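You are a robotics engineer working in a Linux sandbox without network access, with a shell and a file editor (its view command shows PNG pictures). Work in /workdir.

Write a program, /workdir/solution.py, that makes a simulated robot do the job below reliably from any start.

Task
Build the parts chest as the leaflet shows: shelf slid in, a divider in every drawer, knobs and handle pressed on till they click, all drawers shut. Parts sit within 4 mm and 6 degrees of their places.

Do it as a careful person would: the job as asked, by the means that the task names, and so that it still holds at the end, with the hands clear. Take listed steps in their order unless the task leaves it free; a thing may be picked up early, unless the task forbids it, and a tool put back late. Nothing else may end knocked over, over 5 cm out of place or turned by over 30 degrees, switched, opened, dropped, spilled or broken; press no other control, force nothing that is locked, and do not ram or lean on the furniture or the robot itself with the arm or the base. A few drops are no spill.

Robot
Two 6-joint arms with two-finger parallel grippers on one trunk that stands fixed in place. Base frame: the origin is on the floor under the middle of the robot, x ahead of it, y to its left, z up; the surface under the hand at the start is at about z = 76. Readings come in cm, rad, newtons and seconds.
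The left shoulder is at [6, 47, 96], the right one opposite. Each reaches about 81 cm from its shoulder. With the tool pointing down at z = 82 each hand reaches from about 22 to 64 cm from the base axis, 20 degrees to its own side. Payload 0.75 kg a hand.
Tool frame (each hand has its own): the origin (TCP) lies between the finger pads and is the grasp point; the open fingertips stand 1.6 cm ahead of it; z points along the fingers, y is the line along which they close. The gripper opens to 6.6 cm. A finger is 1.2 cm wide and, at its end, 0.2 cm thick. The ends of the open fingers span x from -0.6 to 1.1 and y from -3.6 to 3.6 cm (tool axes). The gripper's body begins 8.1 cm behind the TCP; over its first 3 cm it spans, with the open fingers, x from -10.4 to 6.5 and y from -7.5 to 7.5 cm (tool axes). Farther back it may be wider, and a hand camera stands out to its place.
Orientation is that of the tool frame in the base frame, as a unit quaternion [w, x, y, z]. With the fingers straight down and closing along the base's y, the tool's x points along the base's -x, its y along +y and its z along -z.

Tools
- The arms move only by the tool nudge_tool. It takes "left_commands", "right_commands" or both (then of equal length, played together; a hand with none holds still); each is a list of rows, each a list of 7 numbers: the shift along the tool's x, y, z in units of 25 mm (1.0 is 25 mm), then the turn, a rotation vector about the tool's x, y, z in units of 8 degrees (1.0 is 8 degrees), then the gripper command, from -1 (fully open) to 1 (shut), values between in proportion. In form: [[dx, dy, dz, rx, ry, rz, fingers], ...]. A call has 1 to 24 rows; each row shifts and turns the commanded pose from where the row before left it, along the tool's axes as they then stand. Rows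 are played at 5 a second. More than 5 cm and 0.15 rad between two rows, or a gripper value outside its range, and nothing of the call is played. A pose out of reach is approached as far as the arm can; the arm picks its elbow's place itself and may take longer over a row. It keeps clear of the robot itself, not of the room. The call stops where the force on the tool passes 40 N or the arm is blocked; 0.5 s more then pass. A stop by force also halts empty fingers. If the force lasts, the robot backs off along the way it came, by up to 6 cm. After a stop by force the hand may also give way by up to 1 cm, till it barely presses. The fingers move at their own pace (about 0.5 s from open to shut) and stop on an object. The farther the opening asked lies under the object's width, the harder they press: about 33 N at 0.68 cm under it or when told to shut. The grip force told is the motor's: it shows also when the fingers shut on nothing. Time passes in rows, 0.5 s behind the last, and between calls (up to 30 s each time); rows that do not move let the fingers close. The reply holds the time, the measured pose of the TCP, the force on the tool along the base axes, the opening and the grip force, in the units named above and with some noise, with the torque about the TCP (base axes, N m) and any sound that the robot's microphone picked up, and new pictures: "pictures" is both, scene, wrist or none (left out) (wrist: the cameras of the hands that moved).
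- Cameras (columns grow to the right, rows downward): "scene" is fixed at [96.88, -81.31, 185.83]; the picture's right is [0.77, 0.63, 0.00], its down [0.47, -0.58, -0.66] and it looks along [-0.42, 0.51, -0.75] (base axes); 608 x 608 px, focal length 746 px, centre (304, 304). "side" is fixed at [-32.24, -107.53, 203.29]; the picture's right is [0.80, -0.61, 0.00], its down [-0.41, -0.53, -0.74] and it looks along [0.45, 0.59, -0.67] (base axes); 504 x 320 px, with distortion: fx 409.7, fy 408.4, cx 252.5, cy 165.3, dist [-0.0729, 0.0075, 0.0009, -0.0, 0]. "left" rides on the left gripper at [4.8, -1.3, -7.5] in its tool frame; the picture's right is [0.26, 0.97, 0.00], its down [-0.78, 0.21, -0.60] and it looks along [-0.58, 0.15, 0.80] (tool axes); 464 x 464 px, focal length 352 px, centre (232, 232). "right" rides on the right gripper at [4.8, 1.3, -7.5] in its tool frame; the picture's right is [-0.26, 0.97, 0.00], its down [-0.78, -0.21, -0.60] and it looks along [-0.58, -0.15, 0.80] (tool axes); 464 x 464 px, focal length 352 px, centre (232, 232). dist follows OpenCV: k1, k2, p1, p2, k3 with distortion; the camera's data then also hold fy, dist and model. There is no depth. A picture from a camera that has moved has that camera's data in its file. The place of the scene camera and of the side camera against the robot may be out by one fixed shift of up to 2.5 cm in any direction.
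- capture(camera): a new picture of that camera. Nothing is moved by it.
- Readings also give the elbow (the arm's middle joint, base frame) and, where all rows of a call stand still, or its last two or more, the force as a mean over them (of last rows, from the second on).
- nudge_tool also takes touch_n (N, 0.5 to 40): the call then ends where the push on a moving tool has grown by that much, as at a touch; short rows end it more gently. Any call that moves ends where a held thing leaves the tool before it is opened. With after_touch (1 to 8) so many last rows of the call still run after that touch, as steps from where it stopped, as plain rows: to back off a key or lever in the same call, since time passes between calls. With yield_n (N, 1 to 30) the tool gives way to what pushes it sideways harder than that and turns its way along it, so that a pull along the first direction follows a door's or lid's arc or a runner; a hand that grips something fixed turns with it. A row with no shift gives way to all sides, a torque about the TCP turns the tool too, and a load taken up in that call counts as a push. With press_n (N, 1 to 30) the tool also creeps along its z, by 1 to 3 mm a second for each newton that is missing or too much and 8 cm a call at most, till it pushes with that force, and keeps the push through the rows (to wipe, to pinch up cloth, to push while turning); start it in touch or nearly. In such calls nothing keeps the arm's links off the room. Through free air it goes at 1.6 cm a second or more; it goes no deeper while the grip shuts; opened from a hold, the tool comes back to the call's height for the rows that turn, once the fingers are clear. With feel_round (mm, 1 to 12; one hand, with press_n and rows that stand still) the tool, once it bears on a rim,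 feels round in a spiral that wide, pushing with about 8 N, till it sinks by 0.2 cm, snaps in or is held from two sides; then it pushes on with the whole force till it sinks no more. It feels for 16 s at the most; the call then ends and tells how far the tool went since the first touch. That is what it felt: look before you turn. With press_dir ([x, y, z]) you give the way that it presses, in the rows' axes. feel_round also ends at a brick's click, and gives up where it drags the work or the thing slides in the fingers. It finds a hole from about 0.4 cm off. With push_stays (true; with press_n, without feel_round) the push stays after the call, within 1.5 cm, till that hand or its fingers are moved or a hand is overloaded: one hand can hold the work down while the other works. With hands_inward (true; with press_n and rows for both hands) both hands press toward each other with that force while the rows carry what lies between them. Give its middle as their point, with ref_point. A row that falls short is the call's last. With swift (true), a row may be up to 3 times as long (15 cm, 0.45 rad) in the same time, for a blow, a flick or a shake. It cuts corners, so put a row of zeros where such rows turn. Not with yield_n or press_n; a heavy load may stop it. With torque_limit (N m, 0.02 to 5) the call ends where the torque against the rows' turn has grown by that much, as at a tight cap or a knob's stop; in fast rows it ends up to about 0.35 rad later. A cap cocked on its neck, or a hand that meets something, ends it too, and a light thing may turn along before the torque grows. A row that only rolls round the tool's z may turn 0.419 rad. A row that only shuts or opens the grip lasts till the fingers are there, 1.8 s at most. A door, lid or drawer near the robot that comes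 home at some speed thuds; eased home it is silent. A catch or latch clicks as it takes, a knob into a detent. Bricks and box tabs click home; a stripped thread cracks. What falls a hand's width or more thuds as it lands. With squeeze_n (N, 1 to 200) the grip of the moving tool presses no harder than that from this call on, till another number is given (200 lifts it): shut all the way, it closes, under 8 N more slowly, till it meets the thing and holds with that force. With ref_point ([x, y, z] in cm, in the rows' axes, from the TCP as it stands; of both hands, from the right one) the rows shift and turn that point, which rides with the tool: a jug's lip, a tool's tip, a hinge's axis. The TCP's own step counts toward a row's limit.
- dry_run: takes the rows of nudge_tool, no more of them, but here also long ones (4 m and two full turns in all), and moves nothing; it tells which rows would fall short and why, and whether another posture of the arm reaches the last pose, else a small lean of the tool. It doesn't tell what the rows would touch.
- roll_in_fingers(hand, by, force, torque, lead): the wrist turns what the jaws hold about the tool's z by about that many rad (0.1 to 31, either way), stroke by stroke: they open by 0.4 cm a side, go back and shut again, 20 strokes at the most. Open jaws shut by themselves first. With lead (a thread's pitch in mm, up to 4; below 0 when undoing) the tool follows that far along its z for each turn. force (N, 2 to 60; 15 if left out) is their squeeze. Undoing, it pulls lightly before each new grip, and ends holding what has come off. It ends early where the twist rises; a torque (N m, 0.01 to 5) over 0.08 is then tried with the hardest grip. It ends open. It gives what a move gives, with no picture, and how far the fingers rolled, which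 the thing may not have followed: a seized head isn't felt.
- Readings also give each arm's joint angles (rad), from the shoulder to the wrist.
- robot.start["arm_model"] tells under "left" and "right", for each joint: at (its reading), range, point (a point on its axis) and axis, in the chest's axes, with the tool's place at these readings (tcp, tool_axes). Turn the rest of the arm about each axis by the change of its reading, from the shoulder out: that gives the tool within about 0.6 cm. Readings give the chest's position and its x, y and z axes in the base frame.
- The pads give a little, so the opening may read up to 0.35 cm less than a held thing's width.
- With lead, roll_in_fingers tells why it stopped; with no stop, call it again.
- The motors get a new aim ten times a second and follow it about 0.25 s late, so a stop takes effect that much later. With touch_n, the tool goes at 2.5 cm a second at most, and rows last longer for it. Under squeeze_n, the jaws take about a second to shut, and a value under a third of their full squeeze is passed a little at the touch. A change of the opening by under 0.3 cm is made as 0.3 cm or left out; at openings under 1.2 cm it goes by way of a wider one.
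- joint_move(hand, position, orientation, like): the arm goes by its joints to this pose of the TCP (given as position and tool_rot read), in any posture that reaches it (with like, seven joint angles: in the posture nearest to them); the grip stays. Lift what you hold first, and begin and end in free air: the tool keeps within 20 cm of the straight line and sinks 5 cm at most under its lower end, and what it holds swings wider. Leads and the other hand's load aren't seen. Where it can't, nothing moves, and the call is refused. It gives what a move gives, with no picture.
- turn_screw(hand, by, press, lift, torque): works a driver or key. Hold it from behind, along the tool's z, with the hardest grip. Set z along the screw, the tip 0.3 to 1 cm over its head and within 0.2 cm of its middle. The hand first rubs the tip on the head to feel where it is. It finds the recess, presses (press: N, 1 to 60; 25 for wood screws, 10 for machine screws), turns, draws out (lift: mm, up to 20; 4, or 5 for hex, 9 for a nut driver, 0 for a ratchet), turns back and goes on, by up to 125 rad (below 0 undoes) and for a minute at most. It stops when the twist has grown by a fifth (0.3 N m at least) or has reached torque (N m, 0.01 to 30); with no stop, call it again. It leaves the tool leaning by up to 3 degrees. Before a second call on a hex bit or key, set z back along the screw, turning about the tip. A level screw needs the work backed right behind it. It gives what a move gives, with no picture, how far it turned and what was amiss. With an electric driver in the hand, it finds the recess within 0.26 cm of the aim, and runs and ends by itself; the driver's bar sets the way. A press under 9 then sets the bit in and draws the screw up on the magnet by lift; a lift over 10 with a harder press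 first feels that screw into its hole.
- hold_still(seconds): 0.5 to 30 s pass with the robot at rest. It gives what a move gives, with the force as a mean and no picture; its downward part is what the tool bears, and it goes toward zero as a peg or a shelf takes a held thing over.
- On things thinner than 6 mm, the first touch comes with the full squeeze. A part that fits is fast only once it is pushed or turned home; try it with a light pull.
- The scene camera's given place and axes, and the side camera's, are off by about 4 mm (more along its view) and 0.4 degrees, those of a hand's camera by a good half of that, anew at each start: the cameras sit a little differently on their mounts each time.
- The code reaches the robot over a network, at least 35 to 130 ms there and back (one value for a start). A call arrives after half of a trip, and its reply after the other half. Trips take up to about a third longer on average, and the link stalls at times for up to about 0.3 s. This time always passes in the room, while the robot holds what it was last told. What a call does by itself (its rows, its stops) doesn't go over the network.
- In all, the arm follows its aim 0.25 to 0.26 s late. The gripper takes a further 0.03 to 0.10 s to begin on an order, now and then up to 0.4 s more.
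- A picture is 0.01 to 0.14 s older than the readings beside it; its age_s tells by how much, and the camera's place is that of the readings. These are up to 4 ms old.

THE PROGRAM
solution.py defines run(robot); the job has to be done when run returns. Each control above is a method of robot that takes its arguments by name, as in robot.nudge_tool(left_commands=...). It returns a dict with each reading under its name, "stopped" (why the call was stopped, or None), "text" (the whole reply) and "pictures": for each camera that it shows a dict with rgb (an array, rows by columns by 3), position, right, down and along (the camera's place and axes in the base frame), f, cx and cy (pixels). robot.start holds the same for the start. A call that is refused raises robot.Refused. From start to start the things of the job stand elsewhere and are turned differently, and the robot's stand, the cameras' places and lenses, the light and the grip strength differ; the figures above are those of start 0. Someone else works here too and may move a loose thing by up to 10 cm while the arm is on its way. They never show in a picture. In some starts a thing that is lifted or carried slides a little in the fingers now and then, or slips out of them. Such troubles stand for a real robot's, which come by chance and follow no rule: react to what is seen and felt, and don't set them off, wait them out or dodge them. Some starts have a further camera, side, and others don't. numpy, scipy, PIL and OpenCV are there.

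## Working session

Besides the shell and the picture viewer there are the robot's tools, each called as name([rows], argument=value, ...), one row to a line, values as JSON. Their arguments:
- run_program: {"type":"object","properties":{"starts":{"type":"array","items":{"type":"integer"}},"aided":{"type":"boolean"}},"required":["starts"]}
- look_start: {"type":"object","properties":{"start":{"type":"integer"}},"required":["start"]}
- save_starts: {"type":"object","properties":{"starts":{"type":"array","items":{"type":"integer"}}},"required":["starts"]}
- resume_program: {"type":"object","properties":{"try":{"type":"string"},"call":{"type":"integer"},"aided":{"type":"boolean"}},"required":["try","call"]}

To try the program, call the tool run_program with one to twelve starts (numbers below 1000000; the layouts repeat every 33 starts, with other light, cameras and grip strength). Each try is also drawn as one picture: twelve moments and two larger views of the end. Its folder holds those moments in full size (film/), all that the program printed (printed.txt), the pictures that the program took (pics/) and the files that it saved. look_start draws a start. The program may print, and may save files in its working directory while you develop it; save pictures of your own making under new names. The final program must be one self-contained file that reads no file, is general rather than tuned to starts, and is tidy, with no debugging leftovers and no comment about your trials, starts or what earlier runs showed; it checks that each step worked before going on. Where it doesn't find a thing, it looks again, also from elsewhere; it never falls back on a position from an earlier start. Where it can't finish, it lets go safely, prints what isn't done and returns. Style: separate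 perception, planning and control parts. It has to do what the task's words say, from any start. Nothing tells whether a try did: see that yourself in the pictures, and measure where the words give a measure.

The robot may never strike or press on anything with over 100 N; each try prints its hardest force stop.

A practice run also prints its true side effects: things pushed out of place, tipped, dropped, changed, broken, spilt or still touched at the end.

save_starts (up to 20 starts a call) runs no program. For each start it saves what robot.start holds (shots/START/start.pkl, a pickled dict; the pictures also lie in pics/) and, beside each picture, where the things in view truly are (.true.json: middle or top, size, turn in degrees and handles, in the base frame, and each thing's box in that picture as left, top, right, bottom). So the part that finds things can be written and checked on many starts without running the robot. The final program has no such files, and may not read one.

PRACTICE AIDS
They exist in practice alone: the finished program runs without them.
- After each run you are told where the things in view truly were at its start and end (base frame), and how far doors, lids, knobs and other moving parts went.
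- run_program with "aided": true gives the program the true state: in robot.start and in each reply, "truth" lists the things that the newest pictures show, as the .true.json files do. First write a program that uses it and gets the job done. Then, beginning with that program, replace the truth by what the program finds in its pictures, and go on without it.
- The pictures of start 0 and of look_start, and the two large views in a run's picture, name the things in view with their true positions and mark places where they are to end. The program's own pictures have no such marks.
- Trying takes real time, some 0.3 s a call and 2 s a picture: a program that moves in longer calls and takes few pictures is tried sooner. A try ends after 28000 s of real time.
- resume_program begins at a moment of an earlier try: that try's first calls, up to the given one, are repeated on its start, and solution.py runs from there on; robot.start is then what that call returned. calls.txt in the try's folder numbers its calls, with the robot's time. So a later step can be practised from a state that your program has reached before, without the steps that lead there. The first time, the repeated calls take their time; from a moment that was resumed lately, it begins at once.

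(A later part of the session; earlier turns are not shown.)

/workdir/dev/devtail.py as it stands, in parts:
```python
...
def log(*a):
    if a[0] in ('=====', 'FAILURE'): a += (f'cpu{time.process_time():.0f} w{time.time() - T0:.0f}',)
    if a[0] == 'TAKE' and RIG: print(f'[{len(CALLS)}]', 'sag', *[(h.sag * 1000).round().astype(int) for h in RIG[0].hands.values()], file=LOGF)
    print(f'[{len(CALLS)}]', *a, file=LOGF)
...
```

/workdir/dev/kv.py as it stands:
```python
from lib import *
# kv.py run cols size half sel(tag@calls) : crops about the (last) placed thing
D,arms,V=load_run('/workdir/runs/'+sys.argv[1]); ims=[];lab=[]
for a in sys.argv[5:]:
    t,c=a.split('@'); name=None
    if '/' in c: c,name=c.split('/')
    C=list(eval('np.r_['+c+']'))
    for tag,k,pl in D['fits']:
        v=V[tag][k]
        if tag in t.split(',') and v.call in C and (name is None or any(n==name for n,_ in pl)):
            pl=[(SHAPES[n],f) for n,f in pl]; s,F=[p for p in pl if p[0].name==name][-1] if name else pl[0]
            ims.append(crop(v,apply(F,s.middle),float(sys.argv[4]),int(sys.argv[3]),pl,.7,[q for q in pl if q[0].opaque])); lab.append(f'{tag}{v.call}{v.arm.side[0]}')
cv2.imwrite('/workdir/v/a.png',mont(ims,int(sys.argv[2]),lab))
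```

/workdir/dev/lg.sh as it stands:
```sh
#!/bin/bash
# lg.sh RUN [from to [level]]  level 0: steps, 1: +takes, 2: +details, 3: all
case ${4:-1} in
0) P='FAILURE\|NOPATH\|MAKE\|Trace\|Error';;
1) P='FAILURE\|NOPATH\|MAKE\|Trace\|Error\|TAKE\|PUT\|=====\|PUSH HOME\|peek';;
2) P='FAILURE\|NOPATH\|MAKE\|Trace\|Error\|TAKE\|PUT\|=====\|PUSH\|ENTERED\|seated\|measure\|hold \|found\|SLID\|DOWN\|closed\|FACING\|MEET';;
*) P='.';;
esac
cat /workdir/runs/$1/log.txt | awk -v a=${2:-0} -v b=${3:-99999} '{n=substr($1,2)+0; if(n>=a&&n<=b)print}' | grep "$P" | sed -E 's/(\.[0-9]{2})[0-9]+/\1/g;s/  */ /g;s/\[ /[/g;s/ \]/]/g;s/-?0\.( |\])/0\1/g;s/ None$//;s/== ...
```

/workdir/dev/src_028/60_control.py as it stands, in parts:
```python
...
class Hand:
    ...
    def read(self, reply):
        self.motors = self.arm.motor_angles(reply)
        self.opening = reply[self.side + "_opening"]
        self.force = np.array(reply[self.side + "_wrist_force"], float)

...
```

View /workdir/v/a.png

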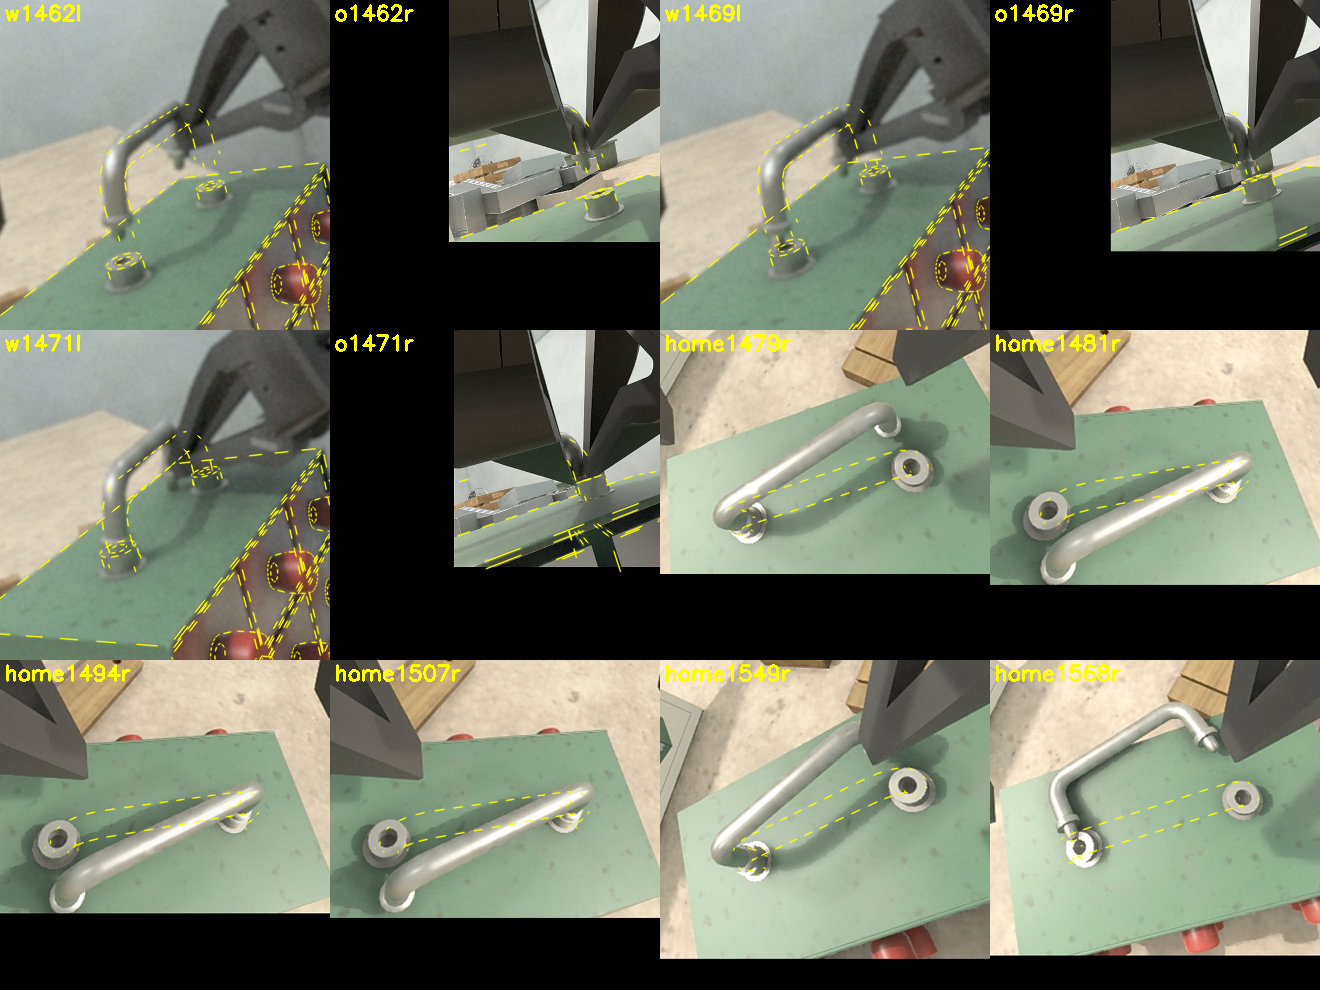

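```bash
cd /workdir/dev; W=150 ./lg.sh 028_start163 1790 1941 3 | grep -v "sighting\|trust\|steer" | cut -c1-130 | tail -52 | head -36; python3 kv.py 028_start163 4 330 7 o,w@1838:1866/handle
```

```text
1841 SIGHT handle lead [-0.48 -0.43 2.49] rot [0.01 1.66 -2.88] ERR
1842 SIGHT handle lead [-0.5 -0.4 2.5] rot [0.12 1.69 -2.98] ERR
1845 SIGHT handle lead [0.02 -0.03 1.65] rot [0 0.13 -0.46] ERR
1849 SIGHT handle lead [0.29 -0.13 0.95] rot [-0.18 -0.74 -0.04] ERR
1849 ENTERED -0.25 of 0.5 [0.29 -0.13]
1850 FEEL ['the left tool went since the first touch: [-0.45, 0.02, -0.69]', 'stopped in row 2 (left hand): it sank and bears agai
1851 SIGHT handle lead [0.22 -0.03 0.54] rot [2.61 -3.36 -1.34] ERR
1851 ENTERED 0.16 of 0.5 [0.22 -0.03]
1853 SIGHT handle lead [-0.19 -0.03 1.68] rot [-0.68 -0.96 -0.6] ERR
1859 SIGHT handle lead [0.05 0.06 1.59] rot [0.01 0.01 -0.31] ERR
1862 SIGHT handle lead [0.21 -0.11 0.93] rot [0.4 -0.8 -0.33] ERR
1862 ENTERED -0.23 of 0.5 [0.21 -0.11]
1863 FEEL ['the left tool went since the first touch: [-0.04, -0.07, -0.56]', 'stopped in row 2 (left hand): it sank and bears aga
1864 SIGHT handle lead [0.16 -0.05 0.5] rot [1.7 -3.34 -0.54] ERR
1864 ENTERED 0.2 of 0.5 [0.16 -0.05]
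1866 SIGHT handle lead [0.05 -0.22 1.18] rot [0.13 0.49 -0.5] ERR
1873 SIGHT handle lead [-0.03 0 1.77] rot [-0.29 -0.02 0.33] ERR
1879 SIGHT handle lead [0.23 -0.05 0.94] rot [0.14 -0.55 -0.32] ERR
1879 ENTERED -0.24 of 0.5 [0.23 -0.05]
1880 FEEL ['the left tool went since the first touch: [-0.03, -0.13, -0.55]', 'stopped in row 2 (left hand): it sank and bears aga
1881 SIGHT handle lead [0.13 -0.07 0.6] rot [1.76 -3.11 -1.36] ERR
1881 ENTERED 0.1 of 0.5 [0.13 -0.07]
1883 SIGHT handle lead [0.07 -0.11 1.12] rot [0.1 0.45 0.11] ERR
1885 SIGHT handle lead [0.17 -0.03 1.65] rot [0.18 -0.2 0.17] ERR
1890 SIGHT handle lead [0.24 0.07 1.07] rot [0.05 -0.94 0.08] ERR
1890 ENTERED -0.37 of 0.5 [0.24 0.07]
1891 FEEL ['the left tool went since the first touch: [-0.42, -0.11, -0.64]', 'stopped in row 2 (left hand): it sank and bears aga
1892 SIGHT handle lead [0.27 -0.03 0.62] rot [2.09 -3.79 -1.3] ERR
1892 ENTERED 0.08 of 0.5 [0.27 -0.03]
1894 SIGHT handle lead [0.21 0.16 1.18] rot [0 0.77 0.33] ERR
1899 SIGHT handle lead [-0.15 0 1.49] rot [0.09 0.12 -0.18] ERR
1907 SIGHT handle lead [-0.13 -0.02 1.1] rot [0.28 -0.63 0.12] ERR
1907 ENTERED -0.4 of 0.5 [-0.13 -0.02]
1908 FEEL ['the left tool went since the first touch: [0.19, -0.11, -0.64]', 'stopped in row 2 (left hand): it sank and bears agai
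1909 SIGHT handle lead [0.2 -0.04 0.69] rot [3.46 -2.29 -0.19] ERR
1909 ENTERED 0.01 of 0.5 [0.2 -0.04]
```

View /workdir/v/a.png

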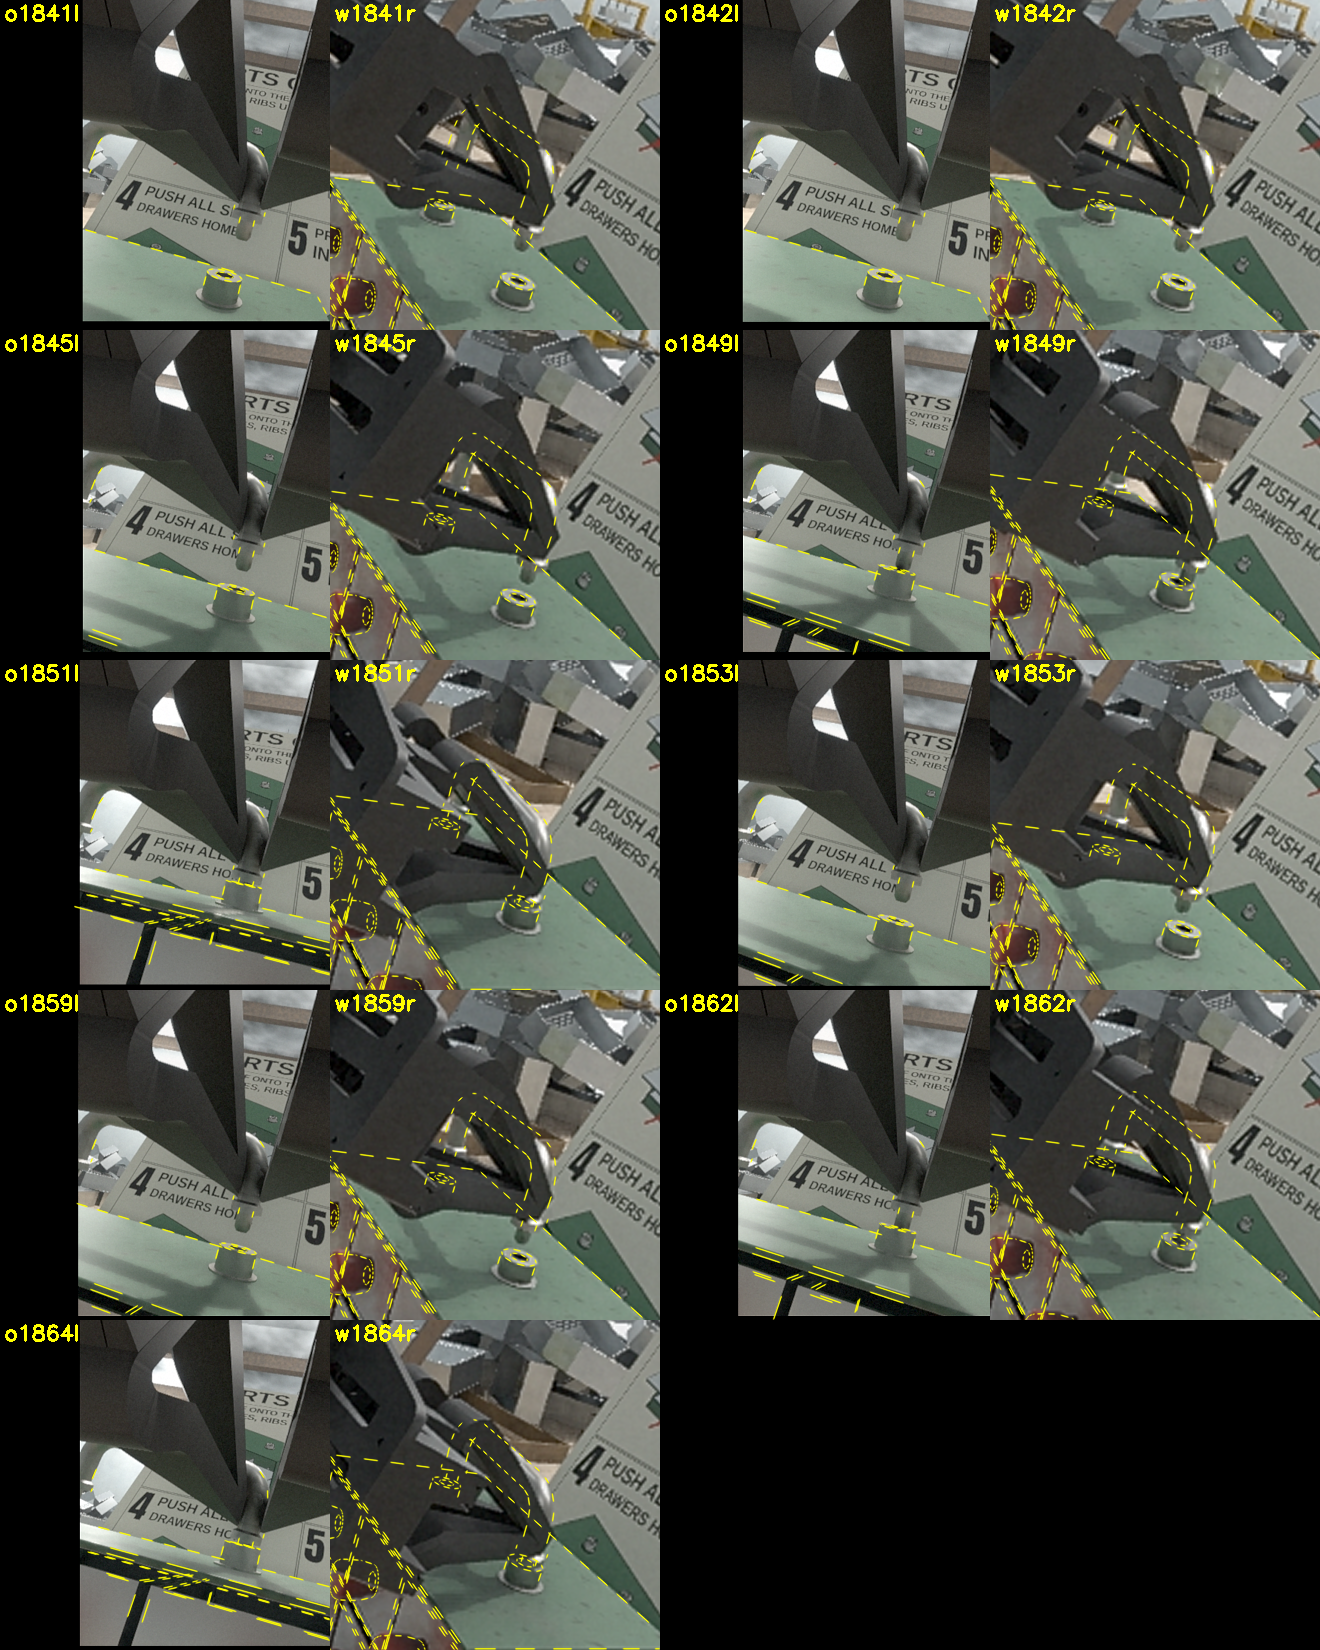

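```bash
cd /workdir/dev; W=150 ./lg.sh 028_start181 1690 1817 3 | grep -v "sighting\|trust\|steer" | cut -c1-100 | grep -A28 "TAKE handle" | tail -29; grep -n "hold handle\|TAKE handle" ../runs/028_start{159,163}/log.txt | cut -c1-170; python3 kv.py 028_start181 4 330 7 o,w@1715:1740/handle
```

```text
../runs/028_start159/log.txt:1205:[1397] TAKE handle left [ 1.69 -4.    0.18] 0 15.0 0.0 [54.78  5.21 76.62 93.49 93.5 ]
../runs/028_start159/log.txt:1210:[1409] hold handle [ 0.06 -0.01 -0.13 -0.09  0.7  -0.2 ] 0.77 21 1
../runs/028_start159/log.txt:1212:[1413] hold handle [-0.46 -0.07 -0.36 -0.12 -1.72  0.79] 0.8 23 1
../runs/028_start159/log.txt:1215:[1417] TAKE handle right [1.75 4.   0.26] 180 -25.0 0.0 [ 42.08  10.66  76.62 -90.08  93.5 ]
../runs/028_start159/log.txt:1220:[1432] hold handle [-0.72  0.03  0.18  0.84 -0.2  -0.02] 0.96 6 5
../runs/028_start163/log.txt:1105:[1297] TAKE handle right [ 1.75 -4.    0.26] 180 -25.0 0.0 [  50.45   -3.     76.62 -172.56   93.5 ]
../runs/028_start163/log.txt:1500:[1793] TAKE handle right [0.   0.   0.22] 90 20 0.0 [  53.93   -8.19   76.62 -170.56   93.5 ]
../runs/028_start163/log.txt:1505:[1810] hold handle [-0.09  0.29 -0.02  0.39 -0.77 -1.19] 0.79 25 1
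../runs/028_start163/log.txt:1507:[1813] hold handle [-0.01 -0.   -0.01  0.01 -0.23 -0.91] 0.74 25 1
../runs/028_start163/log.txt:1510:[1817] TAKE handle left [1.75 4.   0.26] 180 -25.0 0.0 [ 46.55  -5.32  76.62 149.17  93.5 ]
../runs/028_start163/log.txt:1515:[1836] hold handle [ 0.03  0.01 -0.03  0.11 -0.06  0.02] 0.37 7 1
```

View /workdir/v/a.png

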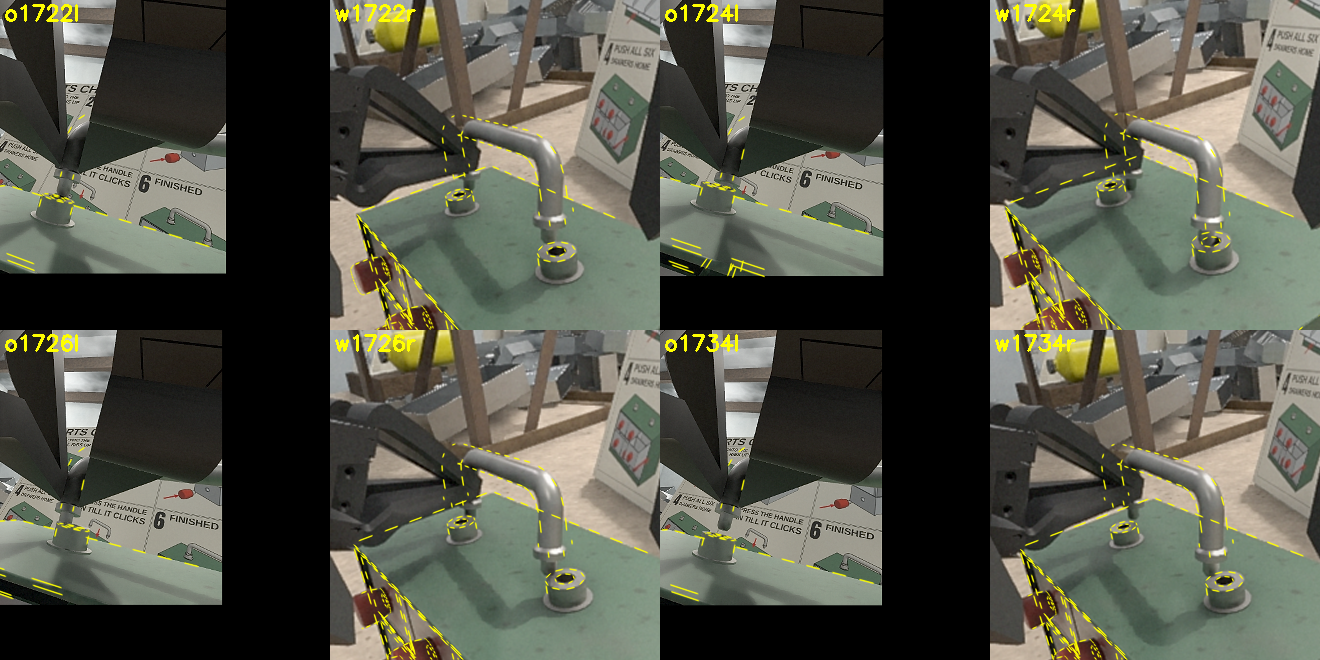

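```bash
cd /workdir/dev; cat src/40* src/48*
```

```text
# ---------------------------------------------------------------------------
# Perception: fitting a shape's edges to pictures
# ---------------------------------------------------------------------------

PROFILE = np.arange(-40, 41)
RANDOM = np.random.default_rng(0)
BEARINGS = [*np.eye(3), *-np.eye(3), *map(unit, itertools.product((-1, 1), repeat=3))]


class Solids:
    """The boxes of several placed shapes, for rays and distances."""

    def __init__(self, placed):
        placed = list(placed)
        self.centres = np.reshape([point for shape, frame in placed for point in apply(frame, shape.centres)], (-1, 3))
        self.halves = np.reshape([half for shape, _ in placed for half in shape.halves], (-1, 3))
        self.axes = np.reshape([frame[:3, :3] for shape, frame in placed for _ in shape.halves], (-1, 3, 3))

    def local(self, points, chosen=slice(None)):
        return (points[None] - self.centres[chosen, None]) @ self.axes[chosen]

    def hide(self, eye, points, slack=0.04):
        """Which points lie behind a box as seen from the eye."""
        start = self.local(eye[None])
        ways = self.local(points) - start + 1e-9
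        halves = np.maximum(self.halves - slack, 0.02)[:, None]
        first, second = (-halves - start) / ways, (halves - start) / ways
        enter, leave = np.minimum(first, second).max(2), np.maximum(first, second).min(2)
        return np.any((enter < leave) & (enter < 0.995) & (leave > 0), axis=0)


def lump_outlines(lumps, view):
    """Places and spans of the outlines of round bodies; the nearer ones hide the farther."""
    points, spans, hulls = [], [], []
    for lump in sorted(lumps, key=lambda cloud: np.linalg.norm(cloud.mean(0) - view.camera[:3, 3])):
        pixels = view.project(lump)[0].astype(np.float32)
        order = cv2.convexHull(pixels, returnPoints=False).ravel()
        for first, second in zip(order, np.roll(order, 1)):
            middle = tuple(map(float, (pixels[first] + pixels[second]) / 2))
            if all(cv2.pointPolygonTest(hull, middle, True) < -1 for hull in hulls):
                points.append((lump[first] + lump[second]) / 2)
                spans.append(lump[second] - lump[first])
        hulls.append(pixels[order])
    return np.array(points), np.array(spans)


def seen_pieces(shape, frame, view, solids):
    """Places and spans of the pieces of a shape's edges that a picture can show."""
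    eye = view.camera[:3, 3]
    points, spans = apply(frame, shape.points), shape.spans @ frame[:3, :3].T
    across = cross(spans, points - eye)
    points = points + across * (shape.radii / (np.linalg.norm(across, axis=1) + 1e-9))[:, None]
    if shape.lumps:
        outline = lump_outlines([apply(frame, lump) for lump in shape.lumps], view)
        points, spans = np.vstack([points, outline[0]]), np.vstack([spans, outline[1]])
    seen = view.shows(points) | view.shows_in_hand(points)
    seen[seen] = ~solids.hide(eye, points[seen])
    return points[seen], spans[seen]


def edge_profiles(shape, frame, views, others, ways):
    """For each piece of edge: how edge-like the picture is across it, and how the ways of moving shift it.

    Shifts are in steps of the profile, which are a pixel or less apart for small ways.
    """
    solids = Solids(list(others) + [(shape, frame)] * shape.opaque)
    strengths, slopes, steps = [np.zeros((0, len(PROFILE)))], [np.zeros((0, len(ways)))], [np.zeros(0)]
    for view in views:
        points, spans = seen_pieces(shape, frame, view, solids)
        pixels = view.project(points)[0]
        along = view.project(points + spans / 2)[0] - view.project(points - spans / 2)[0]
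        lengths = np.linalg.norm(along, axis=1)
        long = lengths > 1.5
        if not long.any():
            continue
        points, pixels, along = points[long], pixels[long], along[long]
        normals = along[:, ::-1] * (1, -1) / lengths[long, None]
        moves = ways[:, None, :3] + cross(ways[:, None, 3:], (points - frame[:3, 3])[None])
        slope = 100 * np.sum((view.project(points + moves / 100)[0] - pixels) * normals, axis=2).T
        step = np.maximum(0.4, np.linalg.norm(slope, axis=1) * 2.5 / PROFILE[-1])
        samples = (pixels[:, None, None] + (normals * step[:, None])[:, None, None] * PROFILE[:, None]
                   + along[:, None, None] * np.linspace(-0.4, 0.4, 5)[:, None, None]).astype(np.float32)
        samples = samples.reshape(-1, len(PROFILE), 2)
        tones = cv2.remap(view.tones, samples, None, cv2.INTER_LINEAR, borderMode=cv2.BORDER_REPLICATE)
        change = np.gradient(tones.reshape(len(points), 5, -1, 3).mean(1), axis=1)
        contrast = np.linalg.norm(change, axis=2) / np.minimum(step, 1.0)[:, None]
        clear = cv2.remap(view.clear, samples, None, cv2.INTER_NEAREST).reshape(len(points), 5, -1).min(1)
        clear[~view.shows(points)] = 1
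        strengths.append(np.where(clear > 0, contrast / (contrast + 0.06), 0.3))
        slopes.append(slope / step[:, None])
        steps.append(step)
    return np.vstack(strengths).astype(np.float32), np.vstack(slopes), np.concatenate(steps)


def sample_profiles(strengths, shifts):
    """Each profile's strength at a number of shifts."""
    rows = np.broadcast_to(np.arange(len(strengths), dtype=np.float32)[:, None], shifts.shape)
    return cv2.remap(strengths, (shifts + PROFILE[-1]).astype(np.float32), np.ascontiguousarray(rows),
                     cv2.INTER_LINEAR, borderMode=cv2.BORDER_REPLICATE)


def best_move(strengths, slopes, count):
    """The mix of the ways of moving that lays the pieces on the strongest edges, by an annealed search."""
    size = slopes.shape[1]
    curvature = slopes.T @ slopes / len(slopes)
    guesses = np.vstack([np.zeros(size), RANDOM.normal(size=(3 * count, size))])
    for blur in (4.0, 2.8, 2.0, 1.4, 1.0, 0.7, 0.4, 0.2, 0.1):
        smooth = cv2.GaussianBlur(strengths, (0, 1), max(blur / 2, 0.5))
        scores = sample_profiles(smooth, slopes @ guesses.T).sum(0) - 0.15 * np.sum(guesses ** 2, axis=1)
        best = guesses[np.argsort(-scores)[:count // 16]]
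        stride = np.linalg.cholesky(np.linalg.inv(curvature * size / blur ** 2 + np.eye(size) * 16 / blur))
        guesses = np.vstack([best, np.repeat(best, 15, axis=0) + RANDOM.normal(size=(15 * len(best), size)) @ stride.T])
    return best.mean(0)


def fit_edges(shape, frame, views, ways, others=(), rounds=(1.0, 0.25), count=320):
    """Lays a shape onto its edges in the pictures.

    ways are the twists, one standard deviation long, by which it may be off. Returns the pose,
    the share of the visible pieces that found an edge, and the number of those pieces.
    """
    ways = np.array(ways, float)
    for scale in rounds:
        strengths, slopes, _ = edge_profiles(shape, frame, views, others, ways * scale)
        if len(slopes) < 6:
            return frame, 0.0, 0
        frame = nudged(frame, best_move(strengths, slopes, count) @ ways * scale)
    return (frame, *edge_support(shape, frame, views, others))


def found_edges(strengths):
    """For each profile, how clearly it has an edge in its middle, from 0 to 1."""
    here = strengths[:, PROFILE[-1] - 2:PROFILE[-1] + 3].max(1)
    return np.clip((here - np.median(strengths, axis=1)) / 0.25, 0, 1)


def edge_support(shape, frame, views, others=()):
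    strengths = edge_profiles(shape, frame, views, others, np.zeros((1, 6)))[0]
    return (float(found_edges(strengths).mean()), len(strengths)) if len(strengths) else (0.0, 0)


def fit_widely(shape, frame, views, ways, others=()):
    """Like fit_edges, but a poor fit is tried again from farther off."""
    fit = fit_edges(shape, frame, views, ways, others)
    if fit[1] >= 0.86 or fit[2] < 12:
        return fit
    _, spreads, axes = np.linalg.svd(np.array(ways)[:, :3])
    wider = [fit_edges(shape, shifted(frame, 3.5 * spreads * bearing @ axes), views, ways, others) for bearing in BEARINGS]
    wider.append(fit_edges(shape, frame, views, ways, others, (2.2, 0.6, 0.2), 640))
    return max((wide for wide in wider if wide[1] > fit[1] + 0.08 and wide[2] > 0.6 * fit[2]),
               key=lambda wide: wide[1], default=fit)


def fit_together(sightings):
    """The one mix of ways that best explains several sightings (shape, frame, view, others, ways).

    Each sighting tells how the same ways show in it. Also returns the support and the count of each.
    """
    measured, qualities = [], []
    for shape, frame, view, others, ways in sightings:
        fitted, support, count = fit_widely(shape, frame, [view], np.linalg.qr(ways, mode="r"), others)
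        log("  sighting", shape.name, view.arm.side, dd(frame, fitted), round(support, 2), count)
        shot("s", view, [(shape, fitted)])
        qualities.append((support, count))
        if support > 0.5:
            strengths, slopes, steps = edge_profiles(shape, fitted, [view], others, np.eye(6) / 1000)
            rows = slopes * (1000 / 1.5 * steps * found_edges(strengths))[:, None]
            measured.append((rows @ ways.T, rows @ difference(frame, fitted)))
    mix, trust = np.zeros(len(sightings[0][4])), np.ones(len(measured))
    for _ in range(6):
        mix = np.linalg.solve(np.eye(len(mix)) + sum(t * rows.T @ rows for t, (rows, _) in zip(trust, measured)),
                              0 * mix + sum(t * rows.T @ seen for t, (rows, seen) in zip(trust, measured)))
        trust = [1 / (1 + np.sum((rows @ mix - seen) ** 2) / 10) for rows, seen in measured]
    log("  trust", np.round(trust, 2), round(mix @ mix, 1))
    return mix, qualities


def ways_about(ways, start, end):
    """Twists about one frame's origin, told about another's."""
    ways = np.array(ways, float)
    return np.c_[ways[:, :3] + cross(ways[:, 3:], end[:3, 3] - start[:3, 3]), ways[:, 3:]]


def free_ways(shift, turn):
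    return np.diag([shift] * 3 + [turn] * 3)


def level_ways(shift, turn):
    return [np.r_[X * shift, 0, 0, 0], np.r_[Y * shift, 0, 0, 0], np.r_[0, 0, 0, Z * turn]]


def tilting_ways(lift, tilt):
    return [np.r_[Z * lift, 0, 0, 0], np.r_[0, 0, 0, X * tilt], np.r_[0, 0, 0, Y * tilt]]


def held_ways(tool, frame, slide, swivel):
    """A thing between the pads may slide along them and swivel on them, but hardly move otherwise."""
    x, y, z = tool[:3, :3].T
    lever = frame[:3, 3] - apply(tool, Z * 0.8)
    return ([np.r_[shift, 0, 0, 0] for shift in (x * slide, y * 0.04, z * slide)]
            + [np.r_[cross(turn, lever), turn] for turn in (x * DEG, y * swivel, z * DEG)])
# ---------------------------------------------------------------------------
# Perception: measuring one thing in a picture from close by
# ---------------------------------------------------------------------------


def fit_standing(thing, view, others):
    """The frame of a thing that stands on the bench, or None if it is not near its known place."""
    tilts = tilting_ways(0.15, 1.5 * DEG) if thing.askew or thing.shape in (SHELF, HANDLE) else tilting_ways(0.08, 0.2 * DEG)
    ways = level_ways(0.3, (6 if thing.shape is KNOB else 3) * DEG) + tilts
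    frame, support, count = fit_widely(thing.look, thing.frame, [view], ways, others)
    if thing.shape is KNOB and support < 0.9:
        frame, support, count = refit_knob((frame, support, count), thing.frame, [view], ways, others)
    log("measure", thing.shape.name, desc(frame), dd(thing.frame, frame), round(support, 2), count)
    shot("m", view, thing.placed(frame))
    return frame if support > (0.45 if distance(frame, thing.frame) < 0.4 else 0.62) else None


def slid_frames(thing, frame, tool):
    """Where a thing may be that has slid far between the pads, or has also swivelled under its weight."""
    axis, pads = tool[:3, 1], apply(tool, Z * 0.8)
    down = unit(axis[2] * axis - Z)
    aside = [shifted(frame, side * 0.8 * cross(down, axis) + drop * down) for side in (-1, 1) for drop in (0, 0.9)]
    lower = [shifted(frame, drop * down) for drop in (0.7, 1.3, 1.9, 2.5)]
    droop = np.sign(cross(apply(frame, thing.shape.middle) - pads, -Z) @ axis) * 16 * DEG
    return aside + lower + [pose(pads, rotation(droop * axis)) @ shifted(low, -pads) for low in lower]


def stray_edges(shape, frame, view):
    """The share of a plain box's outline in a picture that is taken up by edges which are not its own."""
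    corners = view.project(apply(frame, list(itertools.product(*zip(shape.low, shape.high)))))[0]
    inside = cv2.fillConvexPoly(np.zeros_like(view.clear), cv2.convexHull(np.clip(corners, -9000, 9000).astype(np.int32)), 1)
    points, spans = seen_pieces(shape, frame, view, Solids([(shape, frame)]))
    pieces = view.project(np.stack([points - spans / 2, points + spans / 2], 1))[0]
    cv2.polylines(inside, pieces.astype(np.int32), False, 0, 9)
    contrast = np.hypot(*np.gradient(view.tones[..., 0]))[inside & view.clear > 0]
    return float(ramp(contrast, 0.02, 0.05).sum() / (len(contrast) + 1))


def fit_held(thing, frame, view, others):
    """The frame of the thing between the fingers, which may have slid from a frame; None if it does not show."""
    ways = held_ways(view.tool, frame, 0.2, 3 * DEG)
    fits = [fit_widely(thing.look, frame, [view], ways, others)]
    if fits[0][1] < (0.88 if thing.shape is DRAWER else 0.68):
        far = [fit_edges(thing.look, start, [view], ways, others) for start in slid_frames(thing, frame, view.tool)]
        fits += [fit for fit in far if fit[1] > 0.68 and apply(fit[0], thing.underside)[:, 2].min() > TABLE_Z - 0.6]
    if thing.shape is DRAWER:
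        fits = [(fitted, support - max(0.0, stray_edges(thing.look, fitted, view) - 0.1), count) for fitted, support, count in fits]
    fitted, support, count = max(fits, key=lambda fit: fit[1] - 4 / (fit[2] + 1) + 0.05 * (fit is fits[0]))
    log("hold", thing.shape.name, dd(frame, fitted), round(support, 2), count, len(fits))
    shot("h", view, thing.placed(fitted))
    return fitted if support > 0.55 else None


def fit_seated(part, target, frame, way, view):
    """How far a part is short of its seat on a target at some frame, or None if it does not show there."""
    others = [(target.shape, frame)] + [entry for other in target.fitted if other is not part
                                        for entry in other.placed(frame @ other.frame) if entry[0].opaque]
    ways = [np.r_[frame[:3, :3] @ axis * (0.3 if axis @ way else 0.07), 0, 0, 0] for axis in np.eye(3)]
    ways.append(np.r_[0, 0, 0, Z * 0.7 * DEG])
    fitted, support, count = fit_widely(part.look, frame @ part.frame, [view], ways, others)
    log("seated", part.shape.name, dd(frame @ part.seat, fitted), round(support, 2), count, true_offset(None, part.shape, target, part.seat))
    shot("home", view, part.placed(fitted))
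    return float((part.seat - inverse(frame) @ fitted)[:3, 3] @ way) if support > 0.55 and count >= 8 else None
```

```bash
cd /workdir/dev; cat src/25*
```

```text
# ---------------------------------------------------------------------------
# The parts' shapes. A part's x runs from its front to its back, its z upward.
# ---------------------------------------------------------------------------


class Shape:
    """Solid boxes, and the edges that show in pictures, cut into short pieces.

    An edge is (start, end, radius); one with a radius is the axis of a rod whose outline shows.
    A lump is a cloud of points on a round body whose outline shows.
    """

    def __init__(self, name, boxes, edges, piece=1.0, opaque=True, lumps=()):
        self.name, self.opaque, self.lumps = name, opaque, list(lumps)
        bounds = np.sort(np.array(boxes, float).reshape(-1, 3, 2), axis=2)
        self.centres, self.halves = bounds.mean(2), np.diff(bounds, axis=2)[..., 0] / 2
        self.low, self.high = bounds[..., 0].min(0, initial=0), bounds[..., 1].max(0, initial=0)
        self.middle = (self.low + self.high) / 2
        pieces = []
        for start, end, radius in edges:
            start, end = np.array(start, float), np.array(end, float)
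            count = max(1, round(np.linalg.norm(end - start) / piece))
            pieces += [np.r_[start + (end - start) * (index + 0.5) / count, (end - start) / count, side]
                       for index in range(count) for side in {radius, -radius}]
        pieces = np.reshape(pieces, (-1, 7))
        self.points, self.spans, self.radii = pieces[:, :3], pieces[:, 3:6], pieces[:, 6]

    def underside(self):
        """Points on the bottom and round the top of the box that holds the shape."""
        xs, ys = (np.linspace(low, high, int((high - low) / 1.6) + 2) for low, high in zip(self.low, self.high[:2]))
        return np.array([(x, y, self.low[2]) for x in xs for y in ys]
                        + [(x, y, self.high[2]) for x in xs[[0, -1]] for y in ys[[0, -1]]])

    def resting(self, attitude):
        """Its frame over the origin when it touches the ground in some attitude, and the block that it then fills."""
        half = np.abs(attitude) @ (self.high - self.middle)
        return pose(half * Z - attitude @ self.middle, attitude), block(self.name, *half * (1, 1, 2))

    def joined(self, other, offset, marked=True):
        """This shape with another set square into it, whose edges count only if it is marked."""
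        whole = copy.copy(self)
        if other.opaque:
            whole.centres = np.vstack([self.centres, other.centres + offset])
            whole.halves = np.vstack([self.halves, other.halves])
        if marked:
            whole.points = np.vstack([self.points, other.points + offset])
            whole.spans, whole.radii = np.vstack([self.spans, other.spans]), np.r_[self.radii, other.radii]
            whole.lumps = self.lumps + [lump + offset for lump in other.lumps]
        return whole


def strokes(*points, radius=0.0):
    return [(start, end, radius) for start, end in zip(points, points[1:])]


def loop(*points):
    return strokes(*points, points[0])


def level_loop(x0, x1, half_width, z):
    return loop((x0, -half_width, z), (x1, -half_width, z), (x1, half_width, z), (x0, half_width, z))


def circle(centre, radius, u, v, count=10):
    reach = radius * (1 + 3.3 / count ** 2)
    return loop(*[centre + reach * (math.cos(angle) * u + math.sin(angle) * v)
                  for angle in np.arange(count) * 2 * math.pi / count])


def lathed(*profile):
    return np.array([(x, radius * math.cos(angle), radius * math.sin(angle))
                     for x, radius in profile for angle in np.arange(0, 360, 15) * DEG])


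def both_sides(edges):
    flip = np.array([1, -1, 1])
    return edges + [(start * flip, end * flip, radius) for start, end, radius in edges]


def block_edges(half_depth, half_width, height):
    return (level_loop(-half_depth, half_depth, half_width, height)
            + level_loop(-half_depth, half_depth, half_width, 0)
            + both_sides([((x, half_width, 0), (x, half_width, height), 0.0)
                          for x in (-half_depth, half_depth)]))


def paired(x0, x1, y0, y1, z0, z1):
    return [(x0, x1, y0, y1, z0, z1), (x0, x1, -y0, -y1, z0, z1)]


def block(name, half_depth, half_width, height):
    return Shape(name, [(-half_depth, half_depth, -half_width, half_width, 0, height)],
                 block_edges(half_depth, half_width, height))


CASE_FRONT, CASE_FLOOR, CASE_LEDGE, CASE_TOP, SOCKET_TOP = -4.45, 1.35, 5.48, 9.85, 10.7
BAY_PITCH, SOCKET_Y = 5.58, 4.0
SHELF_PLATE, RIB_Y, RIB_TOP = 0.12, 2.79, 1.5
SILL_EDGES = ([edge for z in (1.23, CASE_FLOOR) for edge in strokes((-4.45, -8.35, z), (-4.45, 8.35, z))]
              + both_sides([((-4.33, y, CASE_FLOOR), (-4.33, y, 2.73), 0.0) for y in (2.73, 2.85)]))
CASE = Shape(
    "case",
    [(-4.45, 4.45, -8.5, 8.5, 0, CASE_FLOOR), (-4.45, 4.45, -8.5, 8.5, 9.72, CASE_TOP),
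     (4.3, 4.45, -8.5, 8.5, 0, CASE_TOP), *paired(-4.45, 4.45, 8.35, 8.5, 0, CASE_TOP),
     *paired(-0.55, 0.55, 3.45, 4.55, CASE_TOP, SOCKET_TOP)],
    block_edges(4.45, 8.5, CASE_TOP) + SILL_EDGES + strokes((-4.45, -8.35, 9.72), (-4.45, 8.35, 9.72))
    + both_sides(circle((0, SOCKET_Y, SOCKET_TOP), 0.7, X, Y, 8) + circle((0, SOCKET_Y, SOCKET_TOP), 0.35, X, Y, 6)
                 + strokes((0, SOCKET_Y, 10.0), (0, SOCKET_Y, 10.65), radius=0.7)),
    piece=1.4)

SHELF = Shape(
    "shelf",
    [(-4.2, 4.2, -8.2, 8.2, 0, SHELF_PLATE), *paired(-4.2, 4.2, 2.72, 2.84, 0, RIB_TOP)],
    both_sides(strokes((-4.2, 0, SHELF_PLATE), (-4.2, 7.95, SHELF_PLATE), (-3.6, 8.2, SHELF_PLATE),
                       (3.6, 8.2, SHELF_PLATE), (4.2, 7.95, SHELF_PLATE), (4.2, 0, SHELF_PLATE))
               + strokes((-4.2, 2.72, SHELF_PLATE), (-4.2, 2.72, RIB_TOP), (4.2, 2.72, RIB_TOP),
                         (4.2, 2.72, SHELF_PLATE))
               + strokes((-4.2, 0, 0), (-4.2, 7.95, 0)) + strokes((4.2, 0, 0), (4.2, 7.95, 0))
               + strokes((-4.2, 2.84, SHELF_PLATE), (-4.2, 2.84, RIB_TOP), (4.2, 2.84, RIB_TOP),
                         (4.2, 2.84, SHELF_PLATE))),
    piece=1.3)

DRAWER_END, DRAWER_SIDE, DRAWER_TOP, DRAWER_WALL = 4.16, 2.52, 3.6, 0.12
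GROOVE = np.array([0.3, 0.0, DRAWER_WALL])
HOLE = np.array([-DRAWER_END, 0.0, 1.8])
DRAWER = Shape(
    "drawer",
    [(-4.16, 4.16, -2.52, 2.52, 0, 0.12), (-4.16, -4.04, -2.6, 2.6, 0, 3.6), (4.04, 4.16, -2.52, 2.52, 0, 3.6),
     *paired(-4.16, 4.16, 2.4, 2.52, 0, 3.6)],
    [edge for x, y in ((-DRAWER_END, 2.6), (DRAWER_END, DRAWER_SIDE))
     for edge in loop((x, -y, 0), (x, y, 0), (x, y, DRAWER_TOP), (x, -y, DRAWER_TOP))]
    + both_sides([((-4.04, DRAWER_SIDE, z), (DRAWER_END, DRAWER_SIDE, z), 0.0) for z in (0, DRAWER_TOP)])
    + level_loop(-4.04, 4.04, 2.4, DRAWER_TOP) + circle(HOLE, 0.38, Y, Z, 8))

# A dropped drawer may come to rest aslant on something, on an end or on a side
SLANTS = [DRAWER.resting(rotation(sign * tilt * DEG * axis))[0]
          for sign in (1, -1) for axis, tilt in ((Y, 9), (Y, 19), (X, 14), (X, 28))]
TUMBLES = [DRAWER.resting(rotation(sign * 90 * DEG * axis)) for sign in (1, -1) for axis in (X, Y)]

DIVIDER_TOP = 3.2
DIVIDER = Shape(
    "divider",
    [(-0.08, 0.08, -2.35, 2.35, 0, DIVIDER_TOP)],
    [edge for x in (-0.08, 0.08) for edge in loop((x, -2.35, 0), (x, 2.35, 0), (x, 2.35, 3.2), (x, -2.35, 3.2))],
    piece=0.8)

KNOB_RADIUS, KNOB_LENGTH, PIN_LENGTH = 0.8, 1.6, 0.8
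KNOB = Shape(
    "knob", [(-KNOB_LENGTH, 0, -0.8, 0.8, -0.8, 0.8), (0, PIN_LENGTH, -0.3, 0.3, -0.3, 0.3)], [], opaque=False,
    lumps=[lathed((-1.6, 0.66), (-1.53, 0.76), (-1.4, 0.81), (-1.0, 0.82), (-0.55, 0.81), (0, 0.68)),
           lathed((0, 0.31), (0.3, 0.31), (0.6, 0.31), (0.8, 0.18))])

WIRE_RADIUS, COLLAR_RADIUS, BAR_Z, HANDLE_PIN = 0.46, 0.61, 2.55, 0.7
HANDLE = Shape(
    "handle",
    [(-0.46, 0.46, -4.3, 4.3, 2.1, 3.0), *paired(-0.5, 0.5, 3.5, 4.5, 0, 2.6),
     *paired(-0.28, 0.28, 3.72, 4.28, -HANDLE_PIN, 0)],
    both_sides(strokes((0, 0, BAR_Z), (0, 2.8, BAR_Z), (0, 3.4, 2.39), (0, 3.84, 1.95), (0, 4, 1.35), (0, 4, 0.4),
                       radius=WIRE_RADIUS)
               + strokes((0, 4, 0.3), (0, 4, 0), radius=COLLAR_RADIUS)
               + strokes((0, 4, -0.05), (0, 4, -0.5), radius=0.28)),
    piece=0.7, opaque=False)
HANDLE_LYING, HANDLE_STANDING = pose((BAR_Z, 0, 0.62), rot_y(-93.5 * DEG)), pose(Z * HANDLE_PIN)

CASE_MARKS = Shape(
    "floor and ribs", [],
    SILL_EDGES + both_sides(strokes((-4.3, RIB_Y, 2.73), (3.0, RIB_Y, 2.73))
                            + strokes((-4.3, 8.35, CASE_FLOOR), (3.0, 8.35, CASE_FLOOR))), opaque=False)
DRAWER_MARKS = Shape(
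    "hole and groove", [],
    circle(HOLE, 0.38, Y, Z, 10)
    + both_sides([((x, y, 0.6), (x, y, 3.2), 0.0) for x, y in ((0.44, 2.05), (0.72, 2.05), (0.72, 2.4))]),
    opaque=False)

RACK = block("rack", 3.2, 10.1, 1.6)
SLOTS = [pose((0, y, 0.8), rot_z(math.pi / 2)) for y in 3.2 * np.arange(-2.5, 3)]
LONG_STRIP = block("long strip", 2.0, 11.75, 1.2)
SHORT_STRIP = block("short strip", 2.0, 5.5, 1.2)
REST = Shape("rest", [*paired(-4.0, 4.0, 4.3, 5.8, 0, 1.6), (-1.2, 1.2, -4.3, 4.3, 0, 0.8)],
             both_sides(loop((-4, 4.3, 1.6), (4, 4.3, 1.6), (4, 5.8, 1.6), (-4, 5.8, 1.6))))
LEAFLET_LEAN = 22 * DEG
LEAFLET = Shape("leaflet", [(0, 8, -21, 21, -1, 30.6)],
                loop((0, -21, 0.4), (0, 21, 0.4), (0, 21, 30.6), (0, -21, 30.6)), piece=2.5, opaque=False)


@functools.lru_cache
def hand_shape(opening):
    """A hand as it hides things from the other hand's camera."""
    depths = np.array([1.6, 0.6, -0.6, -2.0, -3.6, -7.7])
    low, high, inner, outer = (np.interp(-depths, -FINGER[:, 0], column) for column in FINGER.T[1:])
    fingers = [box for k in range(1, len(depths)) for box in paired(
        low[k] - 0.1, high[k] + 0.1, opening / 2 + inner[k - 1], opening / 2 + outer[k] + 0.1, depths[k], depths[k - 1])]
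    return Shape("hand", fingers + [(-3.9, 2.3, -7.7, 7.7, -10.4, -7.6), (2, 6.7, -3, 3, -10, -7.2),
                                    (-12, -3, -3.2, 3.2, -14.3, -9.5), (-4.1, 3, -3.2, 3.2, -23, -10)], [])
```

```bash
cd /workdir/dev; cat > t_hd.py <<'E'
import sys,glob,re
for d in sorted(sum([glob.glob(f'/workdir/runs/{r}_start*') for r in sys.argv[1:]],[])):
    L=open(d+'/log.txt').read().splitlines()
    idx=[i for i,l in enumerate(L) if '===== fitting a handle' in l]
    for i in idx:
        j=next((k for k in range(i+1,len(L)) if '=====' in L[k]),len(L)); S=L[i:j]
        tk=[l for l in S if 'TAKE handle' in l]; w=[l for l in S if 'WATCH' in l]; h=[l for l in S if 'hold handle' in l]
        if not tk or not any('SIGHT' in l for l in S): continue
        en=[re.search(r'ENTERED (\S+)',l)[1] for l in S if 'ENTERED' in l]
        k=next((k for k in range(j+1,len(L)) if '=====' in L[k]),len(L)); P=[l.split()[2] for l in L[j:k] if re.search(r'PUSH \d',l)] if j<len(L) and 'handle' in L[j] else []
        sq=lambda s:re.sub(r'\s+',' ',s)
        first=[l for l in S if 'SIGHT' in l][0].split()[0]
        print(d.split('/')[-1][:3]+'_'+d.split('start')[-1],first,sq(tk[-1]).split('handle ')[1].split(' 0.0 [')[0].replace(' ]',']'),'W',sq(w[0]).split('WATCH ')[1] if w else None,'H',' '.join(sq(h[-1]).split()[-3:]) if h else '','E',','.join(en[:5]),len(en),'P',len(P))
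E
python3 t_hd.py 024 025 027 028 | sed -E 's/(\.[0-9])[0-9]+/\1/g;s/\[ /[/g' | cut -c1-150
```

```text
024_35 [1814] right [1.7 4. 0.2] 180 -25.0 W [-3.1 14.8 18.7] H 0.0 0 1 E -0.1,0.4 2 P 4
024_42 [1738] right [1.7 4. 0.2] 180 -25.0 W [-2.8 15.7 16.8] H 0.3 6 1 E 0.0,0.1,0.0,0.5 4 P 3
024_44 [1508] right [1.6 4. 0.1] 180 -15.0 W [5.2 13.4 20.1] H 0.0 0 1 E 0.4 1 P 3
024_47 [1450] left [1.7 -4. 0.2] 180 -25.0 W [-5.4 -18.0 20.3] H 0.7 6 1 E 0.4 1 P 4
024_48 [1426] right [1.7 4. 0.2] 180 -25.0 W [4.5 13.6 20.2 ] H 0.4 6 1 E 0.3 1 P 4
024_50 [1667] right [1.7 4. 0.2] 180 -25.0 W [-8.0 18. 18.3] H 0.6 6 1 E -0.0,0.0,0.1,0.3 4 P 4
024_63 [1883] right [1.7 4. 0.2] 0 25.0 W [-7.7 17.2 20.1] H 0.8 22 1 E -0.1,0.4 2 P 5
025_102 [1825] left [1.7 4. 0.2] 180 -25.0 W [0.3 -24.4 19.8] H 0.8 6 1 E 0.4 1 P 4
025_105 [1581] right [1.7 4. 0.2] 180 -25.0 W [-9.1 17.5 18.1] H 0.0 0 1 E 0.3 1 P 0
025_109 [1412] left [1.7 -4. 0.2] 180 -25.0 W [-6.8 -17.4 20.4] H 0.7 6 1 E 0.4 1 P 4
025_112 [1527] right [1.7 4. 0.2] 180 -25.0 W [-7.3 17.4 20.2] H 0.8 6 2 E 0.4 1 P 4
025_119 [1546] left [1.7 4. 0.2] 180 -25.0 W [1.9 -27.0 28.1] H 1.0 7 1 E -0.1,-0.0,-0.0,-0.2,0.2 7 P 0
025_122 [1475] right [1.7 4. 0.2] 0 25.0 W [4.8 13.4 20.2] H 0.9 23 1 E -0.0,0.4 2 P 5
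027_133 [1664] left [1.7 4. 0.2] 180 -25.0 W [11.9 -13.0 22.3] H 0.0 0 1 E -0.1,0.4 2 P 4
027_139 [1648] right [1.7 4. 0.2] 180 -25.0 W [7.6 12.0 20.2] H 0.6 6 1 E 0.3 1 P 5
027_144 [1377] left [1.7 -4. 0.2] 180 -25.0 W [7.6 -12.2 20.1] H 0.8 6 1 E 0.4 1 P 5
027_151 [1828] right [1.7 4. 0.2] 180 -25.0 W [4.2 13.7 20.2] H 0.0 0 1 E 0.4 1 P 4
027_154 [1590] right [1.7 4. 0.2] 180 -25.0 W [9.0 11.0 20.2] H 0.0 0 1 E 0.4 1 P 4
027_156 [1508] left [1.7 4. 0.2] 180 -25.0 W [13.0 -14.8 18.1] H 0.0 0 1 E 0.2 1 P 4
028_157 [1575] right [1.7 4. 0.2] 180 -25.0 W [-9.1 17.5 18.2] H 0.6 6 1 E 0.4 1 P 4
028_158 [1626] right [1.7 4. 0.2] 0 25.0 W [-5.7 16.7 22.4] H 0.7 28 1 E -0.0,0.4 2 P 4
028_159 [1438] right [1.7 4. 0.2] 180 -25.0 W [-14. 20.0 19.9] H 0.9 6 5 E -0.1,0.8,-0.0,1.2 4 P 20
028_160 [1511] left [1.7 4. 0.2] 180 -25.0 W [10.6 -19.2 24.9 ] H 0.4 5 1 E 0.0,0.5 2 P 0
028_161 [1675] left [1.7 4. 0.2] 180 -25.0 W [5.1 -19.0 18.2] H 0.0 0 1 E 0.2,0.5 2 P 4
028_163 [1841] left [1.7 4. 0.2] 180 -25.0 W [-15.4 -25.8 21.8] H 0.3 7 1 E -0.2,0.1,-0.2,0.2,-0.2 14 P 0
028_164 [1631] left [1.7 -4. 0.2] 180 -25.0 W [-2.1 -15.1 18.4] H 0.7 7 1 E -0.0,0.4 2 P 4
028_166 [1695] left [1.6 -4. 0.1] 0 15.0 W [-3.1 -13.9 20.2] H 0.8 28 1 E 0.3 1 P 5
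028_170 [1488] left [1.7 4. 0.2] 180 -25.0 W [13.0 -14.7 18.2] H 0.6 8 1 E 0.0,0.5 2 P 4
028_181 [1699] left [1.7 -4. 0.2] 180 -25.0 W [-8.0 -17.1 20.2] H 0.7 6 2 E -0.2,0.0,-0.6,-0.1,-0.6 14 P 0
028_183 [1558] left [1.7 4. 0.2] 0 25.0 W [6.4 -16.5 22.2] H 0.9 17 1 E -0.1,-0.1,-0.1,0.5,-0.0 6 P 4
028_186 [1689] left [1.7 4. 0.2] 180 -25.0 W [10.3 -19.4 24.9 ] H 0.7 7 1 E 0.0,0.6 2 P 0
```

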